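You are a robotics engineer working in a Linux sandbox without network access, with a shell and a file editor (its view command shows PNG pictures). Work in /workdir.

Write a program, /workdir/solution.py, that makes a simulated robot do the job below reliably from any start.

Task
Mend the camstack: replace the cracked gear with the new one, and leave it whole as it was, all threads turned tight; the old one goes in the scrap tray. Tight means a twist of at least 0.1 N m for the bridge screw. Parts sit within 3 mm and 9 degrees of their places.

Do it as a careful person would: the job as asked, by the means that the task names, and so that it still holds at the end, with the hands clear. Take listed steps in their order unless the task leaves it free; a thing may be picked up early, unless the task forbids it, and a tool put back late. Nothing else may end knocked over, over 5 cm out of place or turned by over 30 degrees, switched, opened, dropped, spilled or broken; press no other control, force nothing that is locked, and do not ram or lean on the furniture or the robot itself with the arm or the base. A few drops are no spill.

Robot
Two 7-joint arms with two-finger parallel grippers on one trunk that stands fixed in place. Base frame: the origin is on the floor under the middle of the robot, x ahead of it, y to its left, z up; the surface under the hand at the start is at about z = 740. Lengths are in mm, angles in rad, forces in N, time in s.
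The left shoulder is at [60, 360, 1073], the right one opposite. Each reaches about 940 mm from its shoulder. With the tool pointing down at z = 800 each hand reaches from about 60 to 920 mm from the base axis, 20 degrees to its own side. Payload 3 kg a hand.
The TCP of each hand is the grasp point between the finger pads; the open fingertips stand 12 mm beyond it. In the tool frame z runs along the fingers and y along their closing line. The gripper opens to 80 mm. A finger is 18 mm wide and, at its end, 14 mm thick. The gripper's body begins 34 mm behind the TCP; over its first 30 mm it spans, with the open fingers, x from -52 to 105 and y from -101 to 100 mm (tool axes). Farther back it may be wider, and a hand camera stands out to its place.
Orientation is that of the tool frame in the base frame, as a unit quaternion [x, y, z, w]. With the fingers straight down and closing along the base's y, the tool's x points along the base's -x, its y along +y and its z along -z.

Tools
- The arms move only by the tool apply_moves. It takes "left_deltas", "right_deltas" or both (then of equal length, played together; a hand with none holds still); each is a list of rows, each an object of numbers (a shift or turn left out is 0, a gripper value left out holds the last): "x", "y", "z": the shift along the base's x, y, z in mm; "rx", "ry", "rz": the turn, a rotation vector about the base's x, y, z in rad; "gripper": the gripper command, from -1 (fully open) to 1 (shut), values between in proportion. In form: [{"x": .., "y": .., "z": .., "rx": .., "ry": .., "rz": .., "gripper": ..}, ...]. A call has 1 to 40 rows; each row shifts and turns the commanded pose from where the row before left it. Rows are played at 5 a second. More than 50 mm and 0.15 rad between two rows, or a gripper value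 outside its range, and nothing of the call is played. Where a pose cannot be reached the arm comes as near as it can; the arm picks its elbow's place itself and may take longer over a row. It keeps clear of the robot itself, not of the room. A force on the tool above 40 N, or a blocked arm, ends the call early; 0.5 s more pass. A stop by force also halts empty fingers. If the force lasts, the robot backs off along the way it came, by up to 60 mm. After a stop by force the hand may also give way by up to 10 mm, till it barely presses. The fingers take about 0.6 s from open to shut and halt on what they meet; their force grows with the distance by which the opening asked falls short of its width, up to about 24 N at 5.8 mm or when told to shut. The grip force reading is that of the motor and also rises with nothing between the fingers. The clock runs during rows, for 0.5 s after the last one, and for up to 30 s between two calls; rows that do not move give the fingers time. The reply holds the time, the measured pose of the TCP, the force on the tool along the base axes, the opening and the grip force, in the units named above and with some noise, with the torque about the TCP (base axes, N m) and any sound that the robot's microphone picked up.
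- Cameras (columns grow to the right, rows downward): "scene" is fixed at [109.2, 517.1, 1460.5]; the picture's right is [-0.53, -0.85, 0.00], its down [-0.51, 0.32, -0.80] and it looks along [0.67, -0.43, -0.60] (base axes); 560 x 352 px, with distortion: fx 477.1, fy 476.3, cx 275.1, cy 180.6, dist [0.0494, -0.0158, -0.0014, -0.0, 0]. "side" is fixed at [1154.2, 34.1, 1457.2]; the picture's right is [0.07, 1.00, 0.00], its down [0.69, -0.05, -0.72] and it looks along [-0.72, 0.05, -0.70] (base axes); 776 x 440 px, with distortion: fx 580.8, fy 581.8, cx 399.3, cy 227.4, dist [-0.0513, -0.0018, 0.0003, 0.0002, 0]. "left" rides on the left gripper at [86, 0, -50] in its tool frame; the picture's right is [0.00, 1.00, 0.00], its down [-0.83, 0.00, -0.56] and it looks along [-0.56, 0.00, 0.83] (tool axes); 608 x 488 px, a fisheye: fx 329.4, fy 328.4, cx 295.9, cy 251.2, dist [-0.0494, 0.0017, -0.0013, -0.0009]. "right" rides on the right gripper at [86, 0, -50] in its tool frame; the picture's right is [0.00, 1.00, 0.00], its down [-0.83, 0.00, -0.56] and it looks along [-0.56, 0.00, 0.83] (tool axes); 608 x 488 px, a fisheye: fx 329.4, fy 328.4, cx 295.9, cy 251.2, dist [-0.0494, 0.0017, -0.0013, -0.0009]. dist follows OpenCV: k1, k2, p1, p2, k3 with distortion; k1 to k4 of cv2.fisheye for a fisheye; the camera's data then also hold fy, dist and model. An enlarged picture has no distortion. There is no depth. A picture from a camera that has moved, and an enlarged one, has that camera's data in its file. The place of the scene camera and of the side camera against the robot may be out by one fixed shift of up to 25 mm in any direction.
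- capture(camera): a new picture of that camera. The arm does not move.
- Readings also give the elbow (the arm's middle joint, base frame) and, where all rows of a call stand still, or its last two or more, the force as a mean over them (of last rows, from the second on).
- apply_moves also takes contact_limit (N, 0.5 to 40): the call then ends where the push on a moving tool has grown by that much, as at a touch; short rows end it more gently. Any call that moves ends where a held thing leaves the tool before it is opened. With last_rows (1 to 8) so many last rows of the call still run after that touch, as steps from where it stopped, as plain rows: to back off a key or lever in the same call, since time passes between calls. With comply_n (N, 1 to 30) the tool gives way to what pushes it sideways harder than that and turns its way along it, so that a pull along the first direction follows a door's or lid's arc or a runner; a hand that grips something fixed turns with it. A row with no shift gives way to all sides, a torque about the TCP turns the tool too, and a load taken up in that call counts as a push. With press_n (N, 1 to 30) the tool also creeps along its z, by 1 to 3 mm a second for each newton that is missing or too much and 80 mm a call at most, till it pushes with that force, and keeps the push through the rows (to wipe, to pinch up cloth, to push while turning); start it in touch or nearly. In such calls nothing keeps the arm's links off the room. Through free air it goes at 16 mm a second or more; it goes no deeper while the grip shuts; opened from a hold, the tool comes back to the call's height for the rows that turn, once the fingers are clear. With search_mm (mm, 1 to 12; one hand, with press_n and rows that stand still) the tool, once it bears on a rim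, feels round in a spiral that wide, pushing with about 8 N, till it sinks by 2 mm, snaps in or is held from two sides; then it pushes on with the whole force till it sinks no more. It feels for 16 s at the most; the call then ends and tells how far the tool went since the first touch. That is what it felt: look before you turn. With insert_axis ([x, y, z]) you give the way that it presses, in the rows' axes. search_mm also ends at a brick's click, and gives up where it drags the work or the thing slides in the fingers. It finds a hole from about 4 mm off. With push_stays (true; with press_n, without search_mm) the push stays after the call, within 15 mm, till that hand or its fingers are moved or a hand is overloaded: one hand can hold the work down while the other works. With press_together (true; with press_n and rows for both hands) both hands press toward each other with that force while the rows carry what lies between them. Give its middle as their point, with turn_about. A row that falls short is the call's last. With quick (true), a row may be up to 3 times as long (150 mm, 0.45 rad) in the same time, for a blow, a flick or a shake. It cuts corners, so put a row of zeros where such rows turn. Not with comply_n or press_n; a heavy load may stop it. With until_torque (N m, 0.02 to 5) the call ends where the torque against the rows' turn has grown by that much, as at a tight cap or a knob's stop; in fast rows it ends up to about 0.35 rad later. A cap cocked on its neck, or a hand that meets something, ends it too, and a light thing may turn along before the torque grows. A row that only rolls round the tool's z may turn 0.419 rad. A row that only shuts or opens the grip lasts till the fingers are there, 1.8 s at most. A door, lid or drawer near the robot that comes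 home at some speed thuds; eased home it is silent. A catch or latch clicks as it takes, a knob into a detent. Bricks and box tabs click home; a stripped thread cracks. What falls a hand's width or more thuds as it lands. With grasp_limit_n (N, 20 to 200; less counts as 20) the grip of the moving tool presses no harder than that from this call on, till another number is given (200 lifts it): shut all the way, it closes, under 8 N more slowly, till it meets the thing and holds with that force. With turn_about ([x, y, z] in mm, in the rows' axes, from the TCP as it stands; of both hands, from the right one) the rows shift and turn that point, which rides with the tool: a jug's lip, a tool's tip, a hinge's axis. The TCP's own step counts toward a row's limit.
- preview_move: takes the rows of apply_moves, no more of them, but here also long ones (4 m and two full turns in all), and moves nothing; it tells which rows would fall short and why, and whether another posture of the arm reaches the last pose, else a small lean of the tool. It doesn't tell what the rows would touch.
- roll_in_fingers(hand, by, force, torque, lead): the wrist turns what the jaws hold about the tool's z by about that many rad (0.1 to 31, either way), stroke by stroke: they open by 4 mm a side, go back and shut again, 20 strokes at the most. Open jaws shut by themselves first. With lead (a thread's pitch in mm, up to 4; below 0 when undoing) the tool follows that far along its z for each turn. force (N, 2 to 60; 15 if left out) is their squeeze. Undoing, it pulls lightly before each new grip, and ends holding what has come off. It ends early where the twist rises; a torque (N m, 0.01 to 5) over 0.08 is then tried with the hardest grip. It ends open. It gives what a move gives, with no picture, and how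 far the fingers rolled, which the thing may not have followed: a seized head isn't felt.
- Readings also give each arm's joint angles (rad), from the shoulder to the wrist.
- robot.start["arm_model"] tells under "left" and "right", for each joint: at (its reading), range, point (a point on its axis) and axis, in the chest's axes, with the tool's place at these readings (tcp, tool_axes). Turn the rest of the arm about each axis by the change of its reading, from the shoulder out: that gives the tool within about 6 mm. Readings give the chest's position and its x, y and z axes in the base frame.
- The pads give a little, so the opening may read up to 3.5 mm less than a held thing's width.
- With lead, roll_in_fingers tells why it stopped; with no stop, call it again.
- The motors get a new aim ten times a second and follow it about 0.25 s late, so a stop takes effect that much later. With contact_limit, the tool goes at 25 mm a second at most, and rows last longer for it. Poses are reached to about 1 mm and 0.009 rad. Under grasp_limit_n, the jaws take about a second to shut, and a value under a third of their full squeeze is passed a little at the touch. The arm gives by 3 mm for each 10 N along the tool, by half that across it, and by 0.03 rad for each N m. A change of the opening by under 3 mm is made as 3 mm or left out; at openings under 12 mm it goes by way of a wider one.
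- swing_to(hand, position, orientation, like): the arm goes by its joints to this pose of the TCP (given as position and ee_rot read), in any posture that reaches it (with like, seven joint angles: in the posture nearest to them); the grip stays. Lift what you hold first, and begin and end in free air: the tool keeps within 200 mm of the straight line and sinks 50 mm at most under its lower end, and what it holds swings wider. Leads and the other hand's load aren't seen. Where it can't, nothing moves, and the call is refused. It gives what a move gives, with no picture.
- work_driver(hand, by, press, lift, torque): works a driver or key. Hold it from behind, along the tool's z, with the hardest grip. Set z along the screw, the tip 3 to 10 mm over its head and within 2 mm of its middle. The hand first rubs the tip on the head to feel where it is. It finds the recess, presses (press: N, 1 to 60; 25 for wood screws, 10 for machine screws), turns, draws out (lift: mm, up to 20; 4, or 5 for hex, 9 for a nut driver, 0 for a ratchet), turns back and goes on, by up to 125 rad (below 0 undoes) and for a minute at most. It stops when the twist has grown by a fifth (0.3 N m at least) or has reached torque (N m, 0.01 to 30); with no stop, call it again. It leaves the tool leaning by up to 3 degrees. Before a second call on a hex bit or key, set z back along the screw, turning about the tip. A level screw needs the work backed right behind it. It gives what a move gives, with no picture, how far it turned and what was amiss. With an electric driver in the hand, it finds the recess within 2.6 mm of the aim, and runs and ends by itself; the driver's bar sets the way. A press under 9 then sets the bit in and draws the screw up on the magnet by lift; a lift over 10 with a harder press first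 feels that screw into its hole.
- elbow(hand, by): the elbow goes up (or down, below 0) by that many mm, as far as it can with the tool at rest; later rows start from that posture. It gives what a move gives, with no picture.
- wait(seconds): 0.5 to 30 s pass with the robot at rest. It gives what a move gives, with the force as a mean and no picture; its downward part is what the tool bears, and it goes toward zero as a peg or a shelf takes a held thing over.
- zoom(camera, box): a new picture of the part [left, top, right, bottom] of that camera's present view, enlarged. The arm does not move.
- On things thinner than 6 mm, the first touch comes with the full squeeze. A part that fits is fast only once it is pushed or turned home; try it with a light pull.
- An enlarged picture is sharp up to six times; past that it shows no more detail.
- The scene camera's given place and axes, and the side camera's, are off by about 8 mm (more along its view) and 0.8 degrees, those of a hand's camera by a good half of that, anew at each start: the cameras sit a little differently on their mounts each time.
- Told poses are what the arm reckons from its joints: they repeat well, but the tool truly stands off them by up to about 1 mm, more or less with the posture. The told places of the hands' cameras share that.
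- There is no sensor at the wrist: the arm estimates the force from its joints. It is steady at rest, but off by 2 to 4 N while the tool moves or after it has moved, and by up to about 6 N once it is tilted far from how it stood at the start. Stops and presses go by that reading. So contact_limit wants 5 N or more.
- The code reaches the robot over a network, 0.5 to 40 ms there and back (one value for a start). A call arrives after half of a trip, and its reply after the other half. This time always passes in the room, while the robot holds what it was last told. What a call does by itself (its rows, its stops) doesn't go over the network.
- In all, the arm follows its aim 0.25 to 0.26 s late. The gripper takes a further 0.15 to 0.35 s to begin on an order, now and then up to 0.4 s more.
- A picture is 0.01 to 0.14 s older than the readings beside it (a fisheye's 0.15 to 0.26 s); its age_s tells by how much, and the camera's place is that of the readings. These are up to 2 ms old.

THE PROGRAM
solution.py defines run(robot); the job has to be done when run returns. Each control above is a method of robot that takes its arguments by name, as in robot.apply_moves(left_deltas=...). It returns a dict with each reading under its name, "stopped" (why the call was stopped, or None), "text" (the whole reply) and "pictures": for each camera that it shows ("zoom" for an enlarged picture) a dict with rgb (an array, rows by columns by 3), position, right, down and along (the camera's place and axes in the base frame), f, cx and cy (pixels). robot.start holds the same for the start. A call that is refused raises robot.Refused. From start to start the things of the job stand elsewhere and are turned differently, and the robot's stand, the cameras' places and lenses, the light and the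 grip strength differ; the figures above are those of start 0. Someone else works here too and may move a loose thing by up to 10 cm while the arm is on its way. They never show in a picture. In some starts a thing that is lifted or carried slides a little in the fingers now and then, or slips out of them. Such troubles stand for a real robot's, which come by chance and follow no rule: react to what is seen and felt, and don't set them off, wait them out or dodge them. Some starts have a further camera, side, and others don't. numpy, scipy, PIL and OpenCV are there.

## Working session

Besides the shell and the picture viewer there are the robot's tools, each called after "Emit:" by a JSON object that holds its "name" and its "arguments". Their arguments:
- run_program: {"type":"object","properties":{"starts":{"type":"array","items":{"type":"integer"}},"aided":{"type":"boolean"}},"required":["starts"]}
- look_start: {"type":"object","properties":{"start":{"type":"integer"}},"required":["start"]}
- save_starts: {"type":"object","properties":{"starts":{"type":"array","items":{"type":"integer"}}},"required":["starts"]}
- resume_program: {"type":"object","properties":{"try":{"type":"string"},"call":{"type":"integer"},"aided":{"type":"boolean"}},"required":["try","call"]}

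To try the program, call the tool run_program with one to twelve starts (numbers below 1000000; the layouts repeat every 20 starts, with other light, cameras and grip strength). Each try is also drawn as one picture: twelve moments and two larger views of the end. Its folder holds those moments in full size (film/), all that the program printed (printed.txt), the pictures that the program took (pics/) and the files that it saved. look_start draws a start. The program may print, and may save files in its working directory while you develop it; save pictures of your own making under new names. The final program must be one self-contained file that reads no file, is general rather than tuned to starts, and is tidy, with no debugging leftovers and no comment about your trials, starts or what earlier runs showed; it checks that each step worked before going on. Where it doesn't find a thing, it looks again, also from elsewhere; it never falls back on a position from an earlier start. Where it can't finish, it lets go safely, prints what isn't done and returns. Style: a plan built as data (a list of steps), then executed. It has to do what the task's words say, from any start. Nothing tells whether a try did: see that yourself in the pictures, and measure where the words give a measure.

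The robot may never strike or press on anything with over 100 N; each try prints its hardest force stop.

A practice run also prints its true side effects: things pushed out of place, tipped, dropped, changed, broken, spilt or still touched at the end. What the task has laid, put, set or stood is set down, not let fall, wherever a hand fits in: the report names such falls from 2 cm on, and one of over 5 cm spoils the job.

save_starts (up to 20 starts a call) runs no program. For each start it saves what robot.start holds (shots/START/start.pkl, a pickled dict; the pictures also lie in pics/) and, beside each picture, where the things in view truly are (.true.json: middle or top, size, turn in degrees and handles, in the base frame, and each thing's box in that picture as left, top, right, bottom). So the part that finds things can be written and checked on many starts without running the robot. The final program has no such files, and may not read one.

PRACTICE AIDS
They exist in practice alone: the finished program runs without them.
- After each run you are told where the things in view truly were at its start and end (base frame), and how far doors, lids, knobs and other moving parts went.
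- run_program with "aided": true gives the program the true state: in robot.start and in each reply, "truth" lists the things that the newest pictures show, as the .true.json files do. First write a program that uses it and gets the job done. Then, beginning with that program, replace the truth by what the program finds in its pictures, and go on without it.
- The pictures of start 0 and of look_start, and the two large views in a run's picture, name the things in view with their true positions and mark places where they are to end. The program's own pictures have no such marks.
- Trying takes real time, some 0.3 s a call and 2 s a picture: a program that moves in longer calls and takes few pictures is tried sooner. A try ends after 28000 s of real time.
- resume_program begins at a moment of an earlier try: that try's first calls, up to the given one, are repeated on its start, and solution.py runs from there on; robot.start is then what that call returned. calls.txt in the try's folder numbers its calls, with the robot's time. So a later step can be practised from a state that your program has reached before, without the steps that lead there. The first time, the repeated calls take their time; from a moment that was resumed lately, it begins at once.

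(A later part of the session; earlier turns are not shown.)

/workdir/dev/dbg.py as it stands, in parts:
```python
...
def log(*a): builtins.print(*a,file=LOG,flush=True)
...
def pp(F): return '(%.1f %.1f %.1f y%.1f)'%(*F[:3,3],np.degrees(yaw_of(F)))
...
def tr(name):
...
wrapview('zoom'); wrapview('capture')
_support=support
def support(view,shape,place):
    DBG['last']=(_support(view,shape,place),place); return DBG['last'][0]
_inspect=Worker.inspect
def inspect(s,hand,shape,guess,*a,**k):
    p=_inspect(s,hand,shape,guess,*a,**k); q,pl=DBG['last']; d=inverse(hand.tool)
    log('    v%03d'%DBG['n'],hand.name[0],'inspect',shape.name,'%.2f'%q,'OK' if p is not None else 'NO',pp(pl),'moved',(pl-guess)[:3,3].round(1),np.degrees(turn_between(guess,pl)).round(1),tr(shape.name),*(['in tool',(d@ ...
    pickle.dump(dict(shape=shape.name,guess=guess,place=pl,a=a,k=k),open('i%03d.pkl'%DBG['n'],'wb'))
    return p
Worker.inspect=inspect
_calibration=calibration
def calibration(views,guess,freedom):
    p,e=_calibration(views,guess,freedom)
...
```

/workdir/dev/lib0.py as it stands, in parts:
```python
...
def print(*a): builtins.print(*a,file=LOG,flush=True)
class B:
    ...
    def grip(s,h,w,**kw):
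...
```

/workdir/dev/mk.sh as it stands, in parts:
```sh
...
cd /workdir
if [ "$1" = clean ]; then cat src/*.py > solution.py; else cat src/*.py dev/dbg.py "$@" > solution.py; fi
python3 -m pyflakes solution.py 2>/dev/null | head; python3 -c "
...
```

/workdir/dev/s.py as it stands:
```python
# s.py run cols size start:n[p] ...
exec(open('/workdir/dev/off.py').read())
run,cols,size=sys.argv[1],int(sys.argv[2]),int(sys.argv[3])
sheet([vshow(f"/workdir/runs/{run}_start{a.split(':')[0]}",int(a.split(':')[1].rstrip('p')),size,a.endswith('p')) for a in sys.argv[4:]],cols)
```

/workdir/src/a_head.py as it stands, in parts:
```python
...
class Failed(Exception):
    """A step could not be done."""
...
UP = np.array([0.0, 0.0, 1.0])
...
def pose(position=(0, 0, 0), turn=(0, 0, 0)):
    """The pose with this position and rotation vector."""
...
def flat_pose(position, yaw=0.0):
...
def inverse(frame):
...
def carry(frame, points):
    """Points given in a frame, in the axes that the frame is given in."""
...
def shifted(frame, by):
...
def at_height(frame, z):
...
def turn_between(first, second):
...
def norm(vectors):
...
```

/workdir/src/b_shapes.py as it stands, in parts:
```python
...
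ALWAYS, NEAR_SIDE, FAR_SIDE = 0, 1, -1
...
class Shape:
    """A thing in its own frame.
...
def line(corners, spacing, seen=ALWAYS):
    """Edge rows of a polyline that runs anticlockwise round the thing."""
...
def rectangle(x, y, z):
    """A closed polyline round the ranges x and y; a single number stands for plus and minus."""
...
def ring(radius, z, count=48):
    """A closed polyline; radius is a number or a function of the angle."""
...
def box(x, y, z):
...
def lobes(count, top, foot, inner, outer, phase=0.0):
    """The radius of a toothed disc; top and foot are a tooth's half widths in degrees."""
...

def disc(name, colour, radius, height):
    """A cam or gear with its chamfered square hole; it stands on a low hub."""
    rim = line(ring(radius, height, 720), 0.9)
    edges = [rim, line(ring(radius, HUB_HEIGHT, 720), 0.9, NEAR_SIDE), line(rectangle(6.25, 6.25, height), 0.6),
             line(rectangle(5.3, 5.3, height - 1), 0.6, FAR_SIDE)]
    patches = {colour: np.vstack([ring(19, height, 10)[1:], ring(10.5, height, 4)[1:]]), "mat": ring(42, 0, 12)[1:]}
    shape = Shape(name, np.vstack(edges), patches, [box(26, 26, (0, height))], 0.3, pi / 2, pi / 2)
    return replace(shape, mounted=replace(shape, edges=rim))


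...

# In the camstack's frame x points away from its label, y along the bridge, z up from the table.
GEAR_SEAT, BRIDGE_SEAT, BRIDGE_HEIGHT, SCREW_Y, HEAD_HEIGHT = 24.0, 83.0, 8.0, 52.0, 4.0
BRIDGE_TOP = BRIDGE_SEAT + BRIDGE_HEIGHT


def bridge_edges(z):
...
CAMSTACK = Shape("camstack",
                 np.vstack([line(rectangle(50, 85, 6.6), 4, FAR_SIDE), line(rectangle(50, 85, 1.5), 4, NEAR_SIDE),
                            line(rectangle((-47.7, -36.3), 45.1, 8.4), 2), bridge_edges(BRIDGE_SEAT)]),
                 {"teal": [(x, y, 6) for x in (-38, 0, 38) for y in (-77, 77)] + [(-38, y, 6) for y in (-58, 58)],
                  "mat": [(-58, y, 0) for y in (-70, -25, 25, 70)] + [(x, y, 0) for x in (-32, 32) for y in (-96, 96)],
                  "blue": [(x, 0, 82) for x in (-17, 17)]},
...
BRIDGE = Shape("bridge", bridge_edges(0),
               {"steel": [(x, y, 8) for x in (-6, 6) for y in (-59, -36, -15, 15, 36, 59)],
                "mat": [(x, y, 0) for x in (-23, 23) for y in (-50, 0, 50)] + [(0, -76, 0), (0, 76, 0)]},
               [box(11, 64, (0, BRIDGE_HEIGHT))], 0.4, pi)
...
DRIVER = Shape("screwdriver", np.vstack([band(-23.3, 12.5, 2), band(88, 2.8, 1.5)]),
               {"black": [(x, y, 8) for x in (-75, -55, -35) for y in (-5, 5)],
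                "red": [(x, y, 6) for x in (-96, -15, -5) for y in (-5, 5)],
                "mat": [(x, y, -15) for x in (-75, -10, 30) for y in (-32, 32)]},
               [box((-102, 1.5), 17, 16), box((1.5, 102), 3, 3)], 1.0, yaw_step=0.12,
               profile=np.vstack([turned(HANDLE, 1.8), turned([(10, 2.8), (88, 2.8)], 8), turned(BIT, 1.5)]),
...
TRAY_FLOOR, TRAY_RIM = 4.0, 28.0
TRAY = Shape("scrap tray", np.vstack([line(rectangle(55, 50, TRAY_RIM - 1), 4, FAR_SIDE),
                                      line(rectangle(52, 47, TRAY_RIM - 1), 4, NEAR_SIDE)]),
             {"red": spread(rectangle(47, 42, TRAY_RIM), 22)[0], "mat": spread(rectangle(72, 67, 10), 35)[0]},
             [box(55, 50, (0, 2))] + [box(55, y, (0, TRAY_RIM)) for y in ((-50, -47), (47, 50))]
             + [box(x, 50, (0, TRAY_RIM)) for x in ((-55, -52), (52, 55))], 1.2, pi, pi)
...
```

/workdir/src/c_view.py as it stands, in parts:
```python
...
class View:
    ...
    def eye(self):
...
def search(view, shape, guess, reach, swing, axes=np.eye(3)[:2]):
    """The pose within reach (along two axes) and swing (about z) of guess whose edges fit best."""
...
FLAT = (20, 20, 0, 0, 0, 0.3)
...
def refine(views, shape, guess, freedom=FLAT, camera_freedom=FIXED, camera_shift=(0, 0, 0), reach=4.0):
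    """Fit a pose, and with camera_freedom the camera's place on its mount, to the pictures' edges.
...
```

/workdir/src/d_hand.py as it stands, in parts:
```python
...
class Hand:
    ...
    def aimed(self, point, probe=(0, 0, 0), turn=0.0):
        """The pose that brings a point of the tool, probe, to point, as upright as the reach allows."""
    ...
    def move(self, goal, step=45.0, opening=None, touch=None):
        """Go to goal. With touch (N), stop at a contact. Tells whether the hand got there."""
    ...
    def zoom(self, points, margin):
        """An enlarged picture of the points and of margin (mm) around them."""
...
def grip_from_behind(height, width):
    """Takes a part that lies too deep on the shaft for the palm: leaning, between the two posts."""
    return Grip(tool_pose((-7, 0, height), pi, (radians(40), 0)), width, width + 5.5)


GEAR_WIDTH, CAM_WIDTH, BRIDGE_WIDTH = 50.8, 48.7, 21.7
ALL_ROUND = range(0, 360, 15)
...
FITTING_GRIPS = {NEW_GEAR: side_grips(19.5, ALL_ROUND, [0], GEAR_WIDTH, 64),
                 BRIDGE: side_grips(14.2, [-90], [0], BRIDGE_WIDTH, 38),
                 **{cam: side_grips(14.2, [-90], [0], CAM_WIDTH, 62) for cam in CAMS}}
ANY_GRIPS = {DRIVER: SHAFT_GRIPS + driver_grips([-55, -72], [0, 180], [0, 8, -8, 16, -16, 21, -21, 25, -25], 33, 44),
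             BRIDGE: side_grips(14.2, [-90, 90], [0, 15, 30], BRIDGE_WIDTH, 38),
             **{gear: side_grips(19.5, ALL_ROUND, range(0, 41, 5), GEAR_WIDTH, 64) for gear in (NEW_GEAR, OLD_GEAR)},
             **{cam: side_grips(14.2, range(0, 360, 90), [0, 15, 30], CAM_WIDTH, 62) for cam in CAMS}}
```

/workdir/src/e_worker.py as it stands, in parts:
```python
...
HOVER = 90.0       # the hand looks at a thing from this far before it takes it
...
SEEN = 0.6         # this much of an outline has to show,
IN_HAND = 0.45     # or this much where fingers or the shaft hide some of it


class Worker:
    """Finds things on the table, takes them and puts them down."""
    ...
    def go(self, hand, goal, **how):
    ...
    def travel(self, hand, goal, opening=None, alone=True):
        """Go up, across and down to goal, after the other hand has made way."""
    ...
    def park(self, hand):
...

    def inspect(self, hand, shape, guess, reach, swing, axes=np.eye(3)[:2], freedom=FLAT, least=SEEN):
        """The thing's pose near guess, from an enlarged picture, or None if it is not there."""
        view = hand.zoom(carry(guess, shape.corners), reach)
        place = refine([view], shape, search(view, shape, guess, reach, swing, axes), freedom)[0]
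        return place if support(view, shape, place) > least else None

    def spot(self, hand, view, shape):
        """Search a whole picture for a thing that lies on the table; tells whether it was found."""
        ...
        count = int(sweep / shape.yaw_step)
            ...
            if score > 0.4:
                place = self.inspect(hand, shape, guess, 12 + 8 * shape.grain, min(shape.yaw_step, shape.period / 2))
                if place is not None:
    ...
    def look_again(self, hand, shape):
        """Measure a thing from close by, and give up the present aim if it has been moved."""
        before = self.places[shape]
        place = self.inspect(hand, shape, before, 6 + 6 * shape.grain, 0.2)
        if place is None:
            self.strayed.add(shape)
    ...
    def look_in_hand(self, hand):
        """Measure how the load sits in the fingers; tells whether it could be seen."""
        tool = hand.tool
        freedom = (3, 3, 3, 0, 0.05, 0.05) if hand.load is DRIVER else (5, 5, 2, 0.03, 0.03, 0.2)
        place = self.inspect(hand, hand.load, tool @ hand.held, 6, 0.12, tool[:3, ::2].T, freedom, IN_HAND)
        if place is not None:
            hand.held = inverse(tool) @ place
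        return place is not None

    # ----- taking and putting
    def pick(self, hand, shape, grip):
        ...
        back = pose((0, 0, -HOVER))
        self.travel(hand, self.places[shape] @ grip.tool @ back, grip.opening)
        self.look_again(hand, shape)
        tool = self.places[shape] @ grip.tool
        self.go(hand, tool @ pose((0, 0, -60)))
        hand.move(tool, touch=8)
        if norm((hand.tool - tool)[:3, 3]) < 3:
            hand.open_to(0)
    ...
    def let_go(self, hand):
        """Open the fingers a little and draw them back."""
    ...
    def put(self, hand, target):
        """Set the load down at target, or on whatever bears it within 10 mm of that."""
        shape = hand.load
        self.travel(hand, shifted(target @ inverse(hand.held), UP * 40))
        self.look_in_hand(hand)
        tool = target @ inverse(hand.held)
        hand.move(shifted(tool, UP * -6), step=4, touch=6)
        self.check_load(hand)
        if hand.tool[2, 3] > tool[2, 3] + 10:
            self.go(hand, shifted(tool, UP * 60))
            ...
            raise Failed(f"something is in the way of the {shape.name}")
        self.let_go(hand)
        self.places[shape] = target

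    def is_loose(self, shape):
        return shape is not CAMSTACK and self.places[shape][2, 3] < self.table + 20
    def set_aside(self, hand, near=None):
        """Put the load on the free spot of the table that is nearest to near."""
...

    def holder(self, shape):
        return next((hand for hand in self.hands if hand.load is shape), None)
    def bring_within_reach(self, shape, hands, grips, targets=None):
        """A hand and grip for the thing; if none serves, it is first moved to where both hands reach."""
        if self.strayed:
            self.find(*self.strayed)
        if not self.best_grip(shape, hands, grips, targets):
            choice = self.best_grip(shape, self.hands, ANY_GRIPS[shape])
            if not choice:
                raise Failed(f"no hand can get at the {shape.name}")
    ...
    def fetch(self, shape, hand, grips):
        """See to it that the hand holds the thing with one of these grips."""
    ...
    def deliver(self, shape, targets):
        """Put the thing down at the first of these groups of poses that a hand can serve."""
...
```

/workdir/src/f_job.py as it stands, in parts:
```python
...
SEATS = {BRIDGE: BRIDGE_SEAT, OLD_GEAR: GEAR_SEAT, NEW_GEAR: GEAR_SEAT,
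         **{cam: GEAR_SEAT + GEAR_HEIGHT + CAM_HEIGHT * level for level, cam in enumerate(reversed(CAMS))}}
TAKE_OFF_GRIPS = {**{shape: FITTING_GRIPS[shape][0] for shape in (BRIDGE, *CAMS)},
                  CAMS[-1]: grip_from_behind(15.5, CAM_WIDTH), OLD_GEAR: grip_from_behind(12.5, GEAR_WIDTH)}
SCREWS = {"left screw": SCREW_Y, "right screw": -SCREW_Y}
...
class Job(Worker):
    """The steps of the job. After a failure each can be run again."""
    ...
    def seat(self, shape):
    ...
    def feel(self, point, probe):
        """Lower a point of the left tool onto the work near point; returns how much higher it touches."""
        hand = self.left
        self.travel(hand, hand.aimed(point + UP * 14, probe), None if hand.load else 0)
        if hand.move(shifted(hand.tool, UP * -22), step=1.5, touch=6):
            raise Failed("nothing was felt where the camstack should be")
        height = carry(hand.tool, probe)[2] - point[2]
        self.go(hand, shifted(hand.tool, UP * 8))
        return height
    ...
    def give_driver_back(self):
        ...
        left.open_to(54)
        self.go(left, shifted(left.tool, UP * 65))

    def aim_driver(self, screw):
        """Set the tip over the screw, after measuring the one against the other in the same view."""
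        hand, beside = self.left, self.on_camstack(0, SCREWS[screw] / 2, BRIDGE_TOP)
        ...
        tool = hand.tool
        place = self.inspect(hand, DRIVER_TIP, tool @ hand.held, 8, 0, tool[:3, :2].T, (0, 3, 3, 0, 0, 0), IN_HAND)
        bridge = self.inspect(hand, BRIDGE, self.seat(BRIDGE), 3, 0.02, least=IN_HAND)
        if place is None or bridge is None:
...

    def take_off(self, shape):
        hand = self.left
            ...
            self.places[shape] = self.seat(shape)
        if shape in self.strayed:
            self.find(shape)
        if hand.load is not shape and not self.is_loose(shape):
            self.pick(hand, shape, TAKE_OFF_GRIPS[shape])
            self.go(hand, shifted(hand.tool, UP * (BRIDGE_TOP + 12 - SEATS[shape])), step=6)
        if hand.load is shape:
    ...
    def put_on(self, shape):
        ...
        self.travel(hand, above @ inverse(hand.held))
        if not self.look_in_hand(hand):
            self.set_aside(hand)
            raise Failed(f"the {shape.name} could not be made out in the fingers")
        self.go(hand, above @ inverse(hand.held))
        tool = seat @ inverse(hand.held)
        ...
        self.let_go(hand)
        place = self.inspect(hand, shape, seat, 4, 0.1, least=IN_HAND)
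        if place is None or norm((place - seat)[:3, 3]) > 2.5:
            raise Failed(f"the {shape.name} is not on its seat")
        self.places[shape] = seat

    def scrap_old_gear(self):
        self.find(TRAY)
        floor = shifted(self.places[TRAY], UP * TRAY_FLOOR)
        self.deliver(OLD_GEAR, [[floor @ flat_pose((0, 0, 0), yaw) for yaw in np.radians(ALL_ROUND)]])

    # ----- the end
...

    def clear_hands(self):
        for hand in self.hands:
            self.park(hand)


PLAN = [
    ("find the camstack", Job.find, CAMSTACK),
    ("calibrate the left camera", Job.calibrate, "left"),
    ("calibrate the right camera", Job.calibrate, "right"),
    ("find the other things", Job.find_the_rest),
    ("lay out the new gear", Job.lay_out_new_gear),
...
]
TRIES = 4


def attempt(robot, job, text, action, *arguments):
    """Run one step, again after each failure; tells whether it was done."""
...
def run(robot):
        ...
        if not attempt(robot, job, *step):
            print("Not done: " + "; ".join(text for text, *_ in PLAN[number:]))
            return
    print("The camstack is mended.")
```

```bash
cd /workdir; python3 - <<'E'
def sub(p,a,b,n=1):
    s=open(p).read(); assert s.count(a)>=1,(p,a); open(p,'w').write(s.replace(a,b) if n==0 else s.replace(a,b,n))
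B,D,E,F='src/b_shapes.py','src/d_hand.py','src/e_worker.py','src/f_job.py'
s=open(B).read()
a=s.index('def disc('); b=s.index("# In the camstack's frame")
s=s[:a]+'''def disc(name, colour, radius, height, straight=True):
    """A cam or gear with its chamfered square hole. Only straight flanks show a clear lower rim."""
    rim = line(ring(radius, height, 720), 0.9)
    edges = [rim, line(rectangle(6.25, 6.25, height), 0.6), line(rectangle(5.3, 5.3, height - 1), 0.6, FAR_SIDE)]
    if straight:
        edges.append(line(ring(radius, HUB_HEIGHT, 720), 0.9, NEAR_SIDE))
    patches = {colour: np.vstack([ring(19, height, 10)[1:], ring(10.5, height, 4)[1:]]), "mat": ring(42, 0, 12)[1:]}
    shape = Shape(name, np.vstack(edges), patches, [box(26, 26, (0, height))], 0.3, pi / 2, pi / 2)
    return replace(shape, mounted=replace(shape, edges=rim))


CAM_HEIGHT, GEAR_HEIGHT, HUB_HEIGHT = 11.0, 14.0, 3.0
CAMS = [disc("blue cam", "blue", lambda a: 23.2 + 1.8 * np.cos(8 * a), CAM_HEIGHT),
        disc("green cam", "green", lobes(4, 6.5, 17.5, 21.4, 25), CAM_HEIGHT),
        disc("yellow cam", "yellow", lambda a: 21.4 + 3.6 * abs(np.cos(2 * a)), CAM_HEIGHT),
        disc("red cam", "red", lobes(12, 4.9, 10.1, 21.4, 25), CAM_HEIGHT)]
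NEW_GEAR, OLD_GEAR = [disc(name, colour, lobes(32, 1.4, 4.2, 23.2, 26, 4.2), GEAR_HEIGHT, straight=False)
                      for name, colour in (("new gear", "white"), ("cracked gear", "orange"))]

'''+s[b:]
open(B,'w').write(s)

sub(D,'width, width + 5.5)','width, width + 4.2)')
sub(E,'''IN_HAND = 0.45     # or this much where fingers or the shaft hide some of it
''','''IN_HAND = 0.45     # or this much where fingers or the shaft hide some of it;
CERTAIN = 0.72     # with this much no other guess is tried
SLIDES = [pose((0, 0, out), (0, tilt, 0)) for out in (0, 3, 6) for tilt in (0, 0.08, -0.08, 0.2, -0.2)]
''')
sub(E,'''    def inspect(self, hand, shape, guess, reach, swing, axes=np.eye(3)[:2], freedom=FLAT, least=SEEN):
        """The thing's pose near guess, from an enlarged picture, or None if it is not there."""
        view = hand.zoom(carry(guess, shape.corners), reach)
        place = refine([view], shape, search(view, shape, guess, reach, swing, axes), freedom)[0]
        return place if support(view, shape, place) > least else None
''','''    def inspect(self, hand, shape, guesses, reach, swing, axes=np.eye(3)[:2], freedom=FLAT, least=SEEN):
        """The thing's pose near one of the guesses, from an enlarged picture, or None if it is not there."""
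        view = hand.zoom(np.vstack([carry(guess, shape.corners) for guess in guesses]), reach)
        found = None
        for guess in guesses:
            place = refine([view], shape, search(view, shape, guess, reach, swing, axes), freedom)[0]
            score = support(view, shape, place)
            if score > least:
                found, least = place, score + 0.02
            if score > CERTAIN:
                break
        return found
''')
sub(E,'self.inspect(hand, shape, guess, 12 + 8','self.inspect(hand, shape, [guess], 12 + 8')
sub(E,'''        place = self.inspect(hand, shape, before, 6 + 6 * shape.grain, 0.2)
''','''        if self.is_loose(shape):
            place = self.inspect(hand, shape, [before], 6 + 6 * shape.grain, 0.2)
        else:
            place = self.inspect(hand, shape.mounted or shape, [before], 2, 0.05, least=IN_HAND)
''')
sub(E,'''        """Measure how the load sits in the fingers; tells whether it could be seen."""
        tool = hand.tool
        freedom = (3, 3, 3, 0, 0.05, 0.05) if hand.load is DRIVER else (5, 5, 2, 0.03, 0.03, 0.2)
        place = self.inspect(hand, hand.load, tool @ hand.held, 6, 0.12, tool[:3, ::2].T, freedom, IN_HAND)
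        if place is not None:
            hand.held = inverse(tool) @ place
        return place is not None
''','''        """Measure how the load sits in the fingers, which always hold it midway between them."""
        tool = hand.tool
        freedom = (3, 3, 3, 0, 0.05, 0.05) if hand.load is DRIVER else (5, 5, 5, 0.1, 0.1, 0.2)
        guesses = [tool @ slide @ hand.held for slide in SLIDES]
        place = self.inspect(hand, hand.load, guesses, 6, 0.12, tool[:3, :2].T, freedom, IN_HAND)
        if place is not None:
            held = inverse(tool) @ place
            hand.held = shifted(held, (0, -carry(held, hand.grip.tool[:3, 3])[1], 0))
''')
sub(E,'''grip.tool @ back, grip.opening)''','''grip.tool @ back, grip.opening + 7)''')
sub(E,'''        self.go(hand, tool @ pose((0, 0, -60)))
        hand.move(tool, touch=8)
        if norm((hand.tool - tool)[:3, 3]) < 3:''','''        self.go(hand, tool @ pose((0, 0, -45)), opening=grip.opening)
        hand.move(tool, touch=8 if self.is_loose(shape) else 16)
        if norm((hand.tool - tool)[:3, 3]) < 3:''')
sub(E,'''"""Set the load down at target, or on whatever bears it within 10 mm of that."""''','''"""Set the load down at target, or on whatever bears it a little above that."""''')
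sub(E,'tool[2, 3] + 10:','tool[2, 3] + 8:')
sub(E,'''        self.let_go(hand)
        self.places[shape] = target
''','''        self.let_go(hand)
        self.places[shape] = target
        self.look_again(hand, shape)
''')
sub(E,'''    def holder(self, shape):''','''    def empty_hands(self):
        for hand in self.hands:
            if hand.load:
                self.set_aside(hand)

    def clear_hands(self):
        for hand in self.hands:
            self.park(hand)

    def holder(self, shape):''')

sub(F,'grip_from_behind(15.5, CAM_WIDTH)','grip_from_behind(17, CAM_WIDTH)')
sub(F,'''        self.go(left, shifted(left.tool, UP * 65))

''','''        self.go(left, shifted(left.tool, UP * 65))
        self.park(left)

''')
sub(F,'DRIVER_TIP, tool @ hand.held,','DRIVER_TIP, [tool @ hand.held],')
sub(F,'BRIDGE, self.seat(BRIDGE), 3,','BRIDGE, [self.seat(BRIDGE)], 3,')
sub(F,'''        if not self.look_in_hand(hand):
            self.set_aside(hand)
            raise Failed(f"the {shape.name} could not be made out in the fingers")
''','''        self.look_in_hand(hand)
''')
sub(F,'''        place = self.inspect(hand, shape, seat, 4, 0.1, least=IN_HAND)
        if place is None or norm((place - seat)[:3, 3]) > 2.5:
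            raise Failed(f"the {shape.name} is not on its seat")
        self.places[shape] = seat
''','''        self.places[shape] = seat
        self.look_again(hand, shape)
        if not self.is_seated(shape):
            raise Failed(f"the {shape.name} is not on its seat")
''')
sub(F,'''        hand = self.left
        self.fetch(shape, hand, FITTING_GRIPS[shape])
''','''        hand = self.left
        self.find(*self.strayed)
        if self.is_seated(shape):
            return
        self.fetch(shape, hand, FITTING_GRIPS[shape])
''')
sub(F,'''        if shape in self.strayed:
            self.find(shape)
        if hand.load is not shape and not self.is_loose(shape):
            self.pick(hand, shape, TAKE_OFF_GRIPS[shape])
''','''        self.find(*self.strayed)
        if hand.load is not shape and not self.is_loose(shape):
            self.pick(hand, shape, TAKE_OFF_GRIPS[shape] if self.is_seated(shape) else ANY_GRIPS[shape][0])
''')
sub(F,'''    def take_off(self, shape):''','''    def is_seated(self, shape):
        return shape in self.places and norm((self.places[shape] - self.seat(shape))[:3, 3]) < 2.5

    def find(self, *shapes):
        """A part that is missed near the shaft or over the tray is first looked for there."""
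        super().find(*[shape for shape in shapes if not (self.spot_on_shaft(shape) or self.spot_in_tray(shape))])

    def spot_near(self, hand, shape, seen_as, guesses, reach):
        self.travel(hand, hand.aimed(guesses[0][:3, 3] + UP * (HOVER + 25)), None if hand.load else 80)
        place = self.inspect(hand, seen_as, guesses, reach, shape.period / 2, least=IN_HAND)
        if place is not None:
            self.places[shape] = place
            self.strayed.discard(shape)
        return place is not None

    def was_near(self, shape, other):
        return shape in self.places and norm((self.places[shape] - self.places[other])[:2, 3]) < 70

    def spot_on_shaft(self, shape):
        if shape not in SEATS or not self.was_near(shape, CAMSTACK):
            return False
        guesses = [at_height(self.seat(shape), self.table + z) for z in (SEATS[shape], SHOULDER, BRIDGE_TOP)]
        return self.spot_near(self.left, shape, shape.mounted or shape, guesses, 3)

    def spot_in_tray(self, shape):
        if shape is not OLD_GEAR or not self.was_near(shape, TRAY):
            return False
        return self.spot_near(self.right, shape, shape, [shifted(self.places[TRAY], UP * TRAY_FLOOR)], 28)

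    def take_off(self, shape):''')
sub(F,'''        self.find(TRAY)
        floor = shifted(self.places[TRAY], UP * TRAY_FLOOR)
        self.deliver(OLD_GEAR, [[floor @ flat_pose((0, 0, 0), yaw) for yaw in np.radians(ALL_ROUND)]])
''','''        self.find(TRAY, *self.strayed - {TRAY})
        if not self.is_scrapped():
            floor = shifted(self.places[TRAY], UP * TRAY_FLOOR)
            self.deliver(OLD_GEAR, [[floor @ flat_pose((0, 0, 0), yaw) for yaw in np.radians(ALL_ROUND)]])
            self.find(TRAY)
        if not self.is_scrapped():
            raise Failed("the cracked gear does not lie in the tray")

    def is_scrapped(self):
        return OLD_GEAR in self.places and abs(carry(inverse(self.places[TRAY]), self.places[OLD_GEAR][:3, 3])).max() < 30
''')
sub(F,'''
    def clear_hands(self):
        for hand in self.hands:
            self.park(hand)
''','')
sub(F,'''TRIES = 4
''','''WINDING_UP = [("lay down what the hands hold", Job.empty_hands), ("move the hands clear", Job.clear_hands)]
TRIES = 6
''')
sub(F,'''            print("Not done: " + "; ".join(text for text, *_ in PLAN[number:]))
''','''            for last_step in WINDING_UP:
                attempt(robot, job, *last_step)
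            print("Not done: " + "; ".join(text for text, *_ in PLAN[number:-1]))
''')
sub(B,'''BRIDGE_TOP = BRIDGE_SEAT + BRIDGE_HEIGHT
''','''BRIDGE_TOP = BRIDGE_SEAT + BRIDGE_HEIGHT
SHOULDER = 82.0   # here the square shaft ends in a round pin
''')
sub(E,'''        if self.strayed:
            self.find(*self.strayed)
''','''        self.find(*self.strayed)
''')
# dev
s=open('dev/dbg.py').read()
a=s.index('_support=support'); b=s.index('_calibration=calibration')
s=s[:a]+'''_support=support
def support(view,shape,place):
    q=_support(view,shape,place); DBG.setdefault('fits',[]).append((q,place)); return q
_inspect=Worker.inspect
def inspect(s,hand,shape,guesses,*a,**k):
    DBG['fits']=[]; p=_inspect(s,hand,shape,guesses,*a,**k); guess=guesses[0]
    i=max(range(len(DBG['fits'])),key=lambda i:(DBG['fits'][i][1] is p,DBG['fits'][i][0])); q,pl=DBG['fits'][i]; d=inverse(hand.tool)
    log('    v%03d'%DBG['n'],hand.name[0],'inspect',shape.name,'%.2f'%q,'OK' if p is not None else 'NO',*(['g%d/%d(%.2f)'%(i,len(DBG['fits']),DBG['fits'][0][0])] if len(DBG['fits'])>1 else []),pp(pl),'moved',(pl-guess)[:3,3].round(1),np.degrees(turn_between(guess,pl)).round(1),tr(shape.name),*(['in tool',(d@pl)[:3,3].round(1)] if hand.load is shape else []))
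    pickle.dump(dict(shape=shape.name,guess=guess,place=pl,a=a,k=k),open('i%03d.pkl'%DBG['n'],'wb'))
    return p
Worker.inspect=inspect
'''+s[b:]
open('dev/dbg.py','w').write(s)
E
dev/mk.sh; sed -n '/def put_on/,/def is_scrapped/p' src/f_job.py
```

```text
    def put_on(self, shape):
        """Lower a part over the shaft as far as the palm allows, and let it slide onto its seat."""
        hand = self.left
        self.find(*self.strayed)
        if self.is_seated(shape):
            return
        self.fetch(shape, hand, FITTING_GRIPS[shape])
        seats = [self.seat(shape) @ flat_pose((0, 0, 0), turn * pi / 2) for turn in range(4 if shape is NEW_GEAR else 1)]
        seat = min(seats, key=lambda place: abs(wrap(yaw_and_lean(place @ inverse(hand.held))[0] + pi / 2)))
        above = at_height(seat, self.table + BRIDGE_TOP + 9)
        self.travel(hand, above @ inverse(hand.held))
        self.look_in_hand(hand)
        self.go(hand, above @ inverse(hand.held))
        tool = seat @ inverse(hand.held)
        lowest = max(tool[2, 3] - 1, self.table + BRIDGE_TOP - PALM + 1.5)
        hand.move(at_height(hand.tool, lowest), step=3, touch=6)
        if hand.tool[2, 3] > lowest + 3:
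            hand.play([{}] * 10, press_n=8, search_mm=3)
            hand.move(at_height(hand.tool, lowest), step=3, touch=6)
        self.check_load(hand)
        if hand.tool[2, 3] > lowest + 3:
            self.go(hand, above @ inverse(hand.held), step=10)
            self.set_aside(hand)
            raise Failed(f"the {shape.name} does not go onto the shaft")
        self.let_go(hand)
        self.places[shape] = seat
        self.look_again(hand, shape)
        if not self.is_seated(shape):
            raise Failed(f"the {shape.name} is not on its seat")

    def scrap_old_gear(self):
        self.find(TRAY, *self.strayed - {TRAY})
        if not self.is_scrapped():
            floor = shifted(self.places[TRAY], UP * TRAY_FLOOR)
            self.deliver(OLD_GEAR, [[floor @ flat_pose((0, 0, 0), yaw) for yaw in np.radians(ALL_ROUND)]])
            self.find(TRAY)
        if not self.is_scrapped():
            raise Failed("the cracked gear does not lie in the tray")

    def is_scrapped(self):
```

```bash
cd /workdir; ls; wc -l src/* dev/dbg.py solution.py; ls runs | tail -20
```

```text
dev
pics
runs
shots
solution.py
src
start0
v
    94 src/a_head.py
   199 src/b_shapes.py
   199 src/c_view.py
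   171 src/d_hand.py
   280 src/e_worker.py
   350 src/f_job.py
    75 dev/dbg.py
  1368 solution.py
  2736 total
020_start0
021_start10
021_start11
021_start13
021_start15
021_start16
021_start21
021_start23
021_start26
021_start34
021_start37
021_start39
021_start8
022_start10
022_start11
022_start8
023_start12
023_start2
023_start3
023_start4
```

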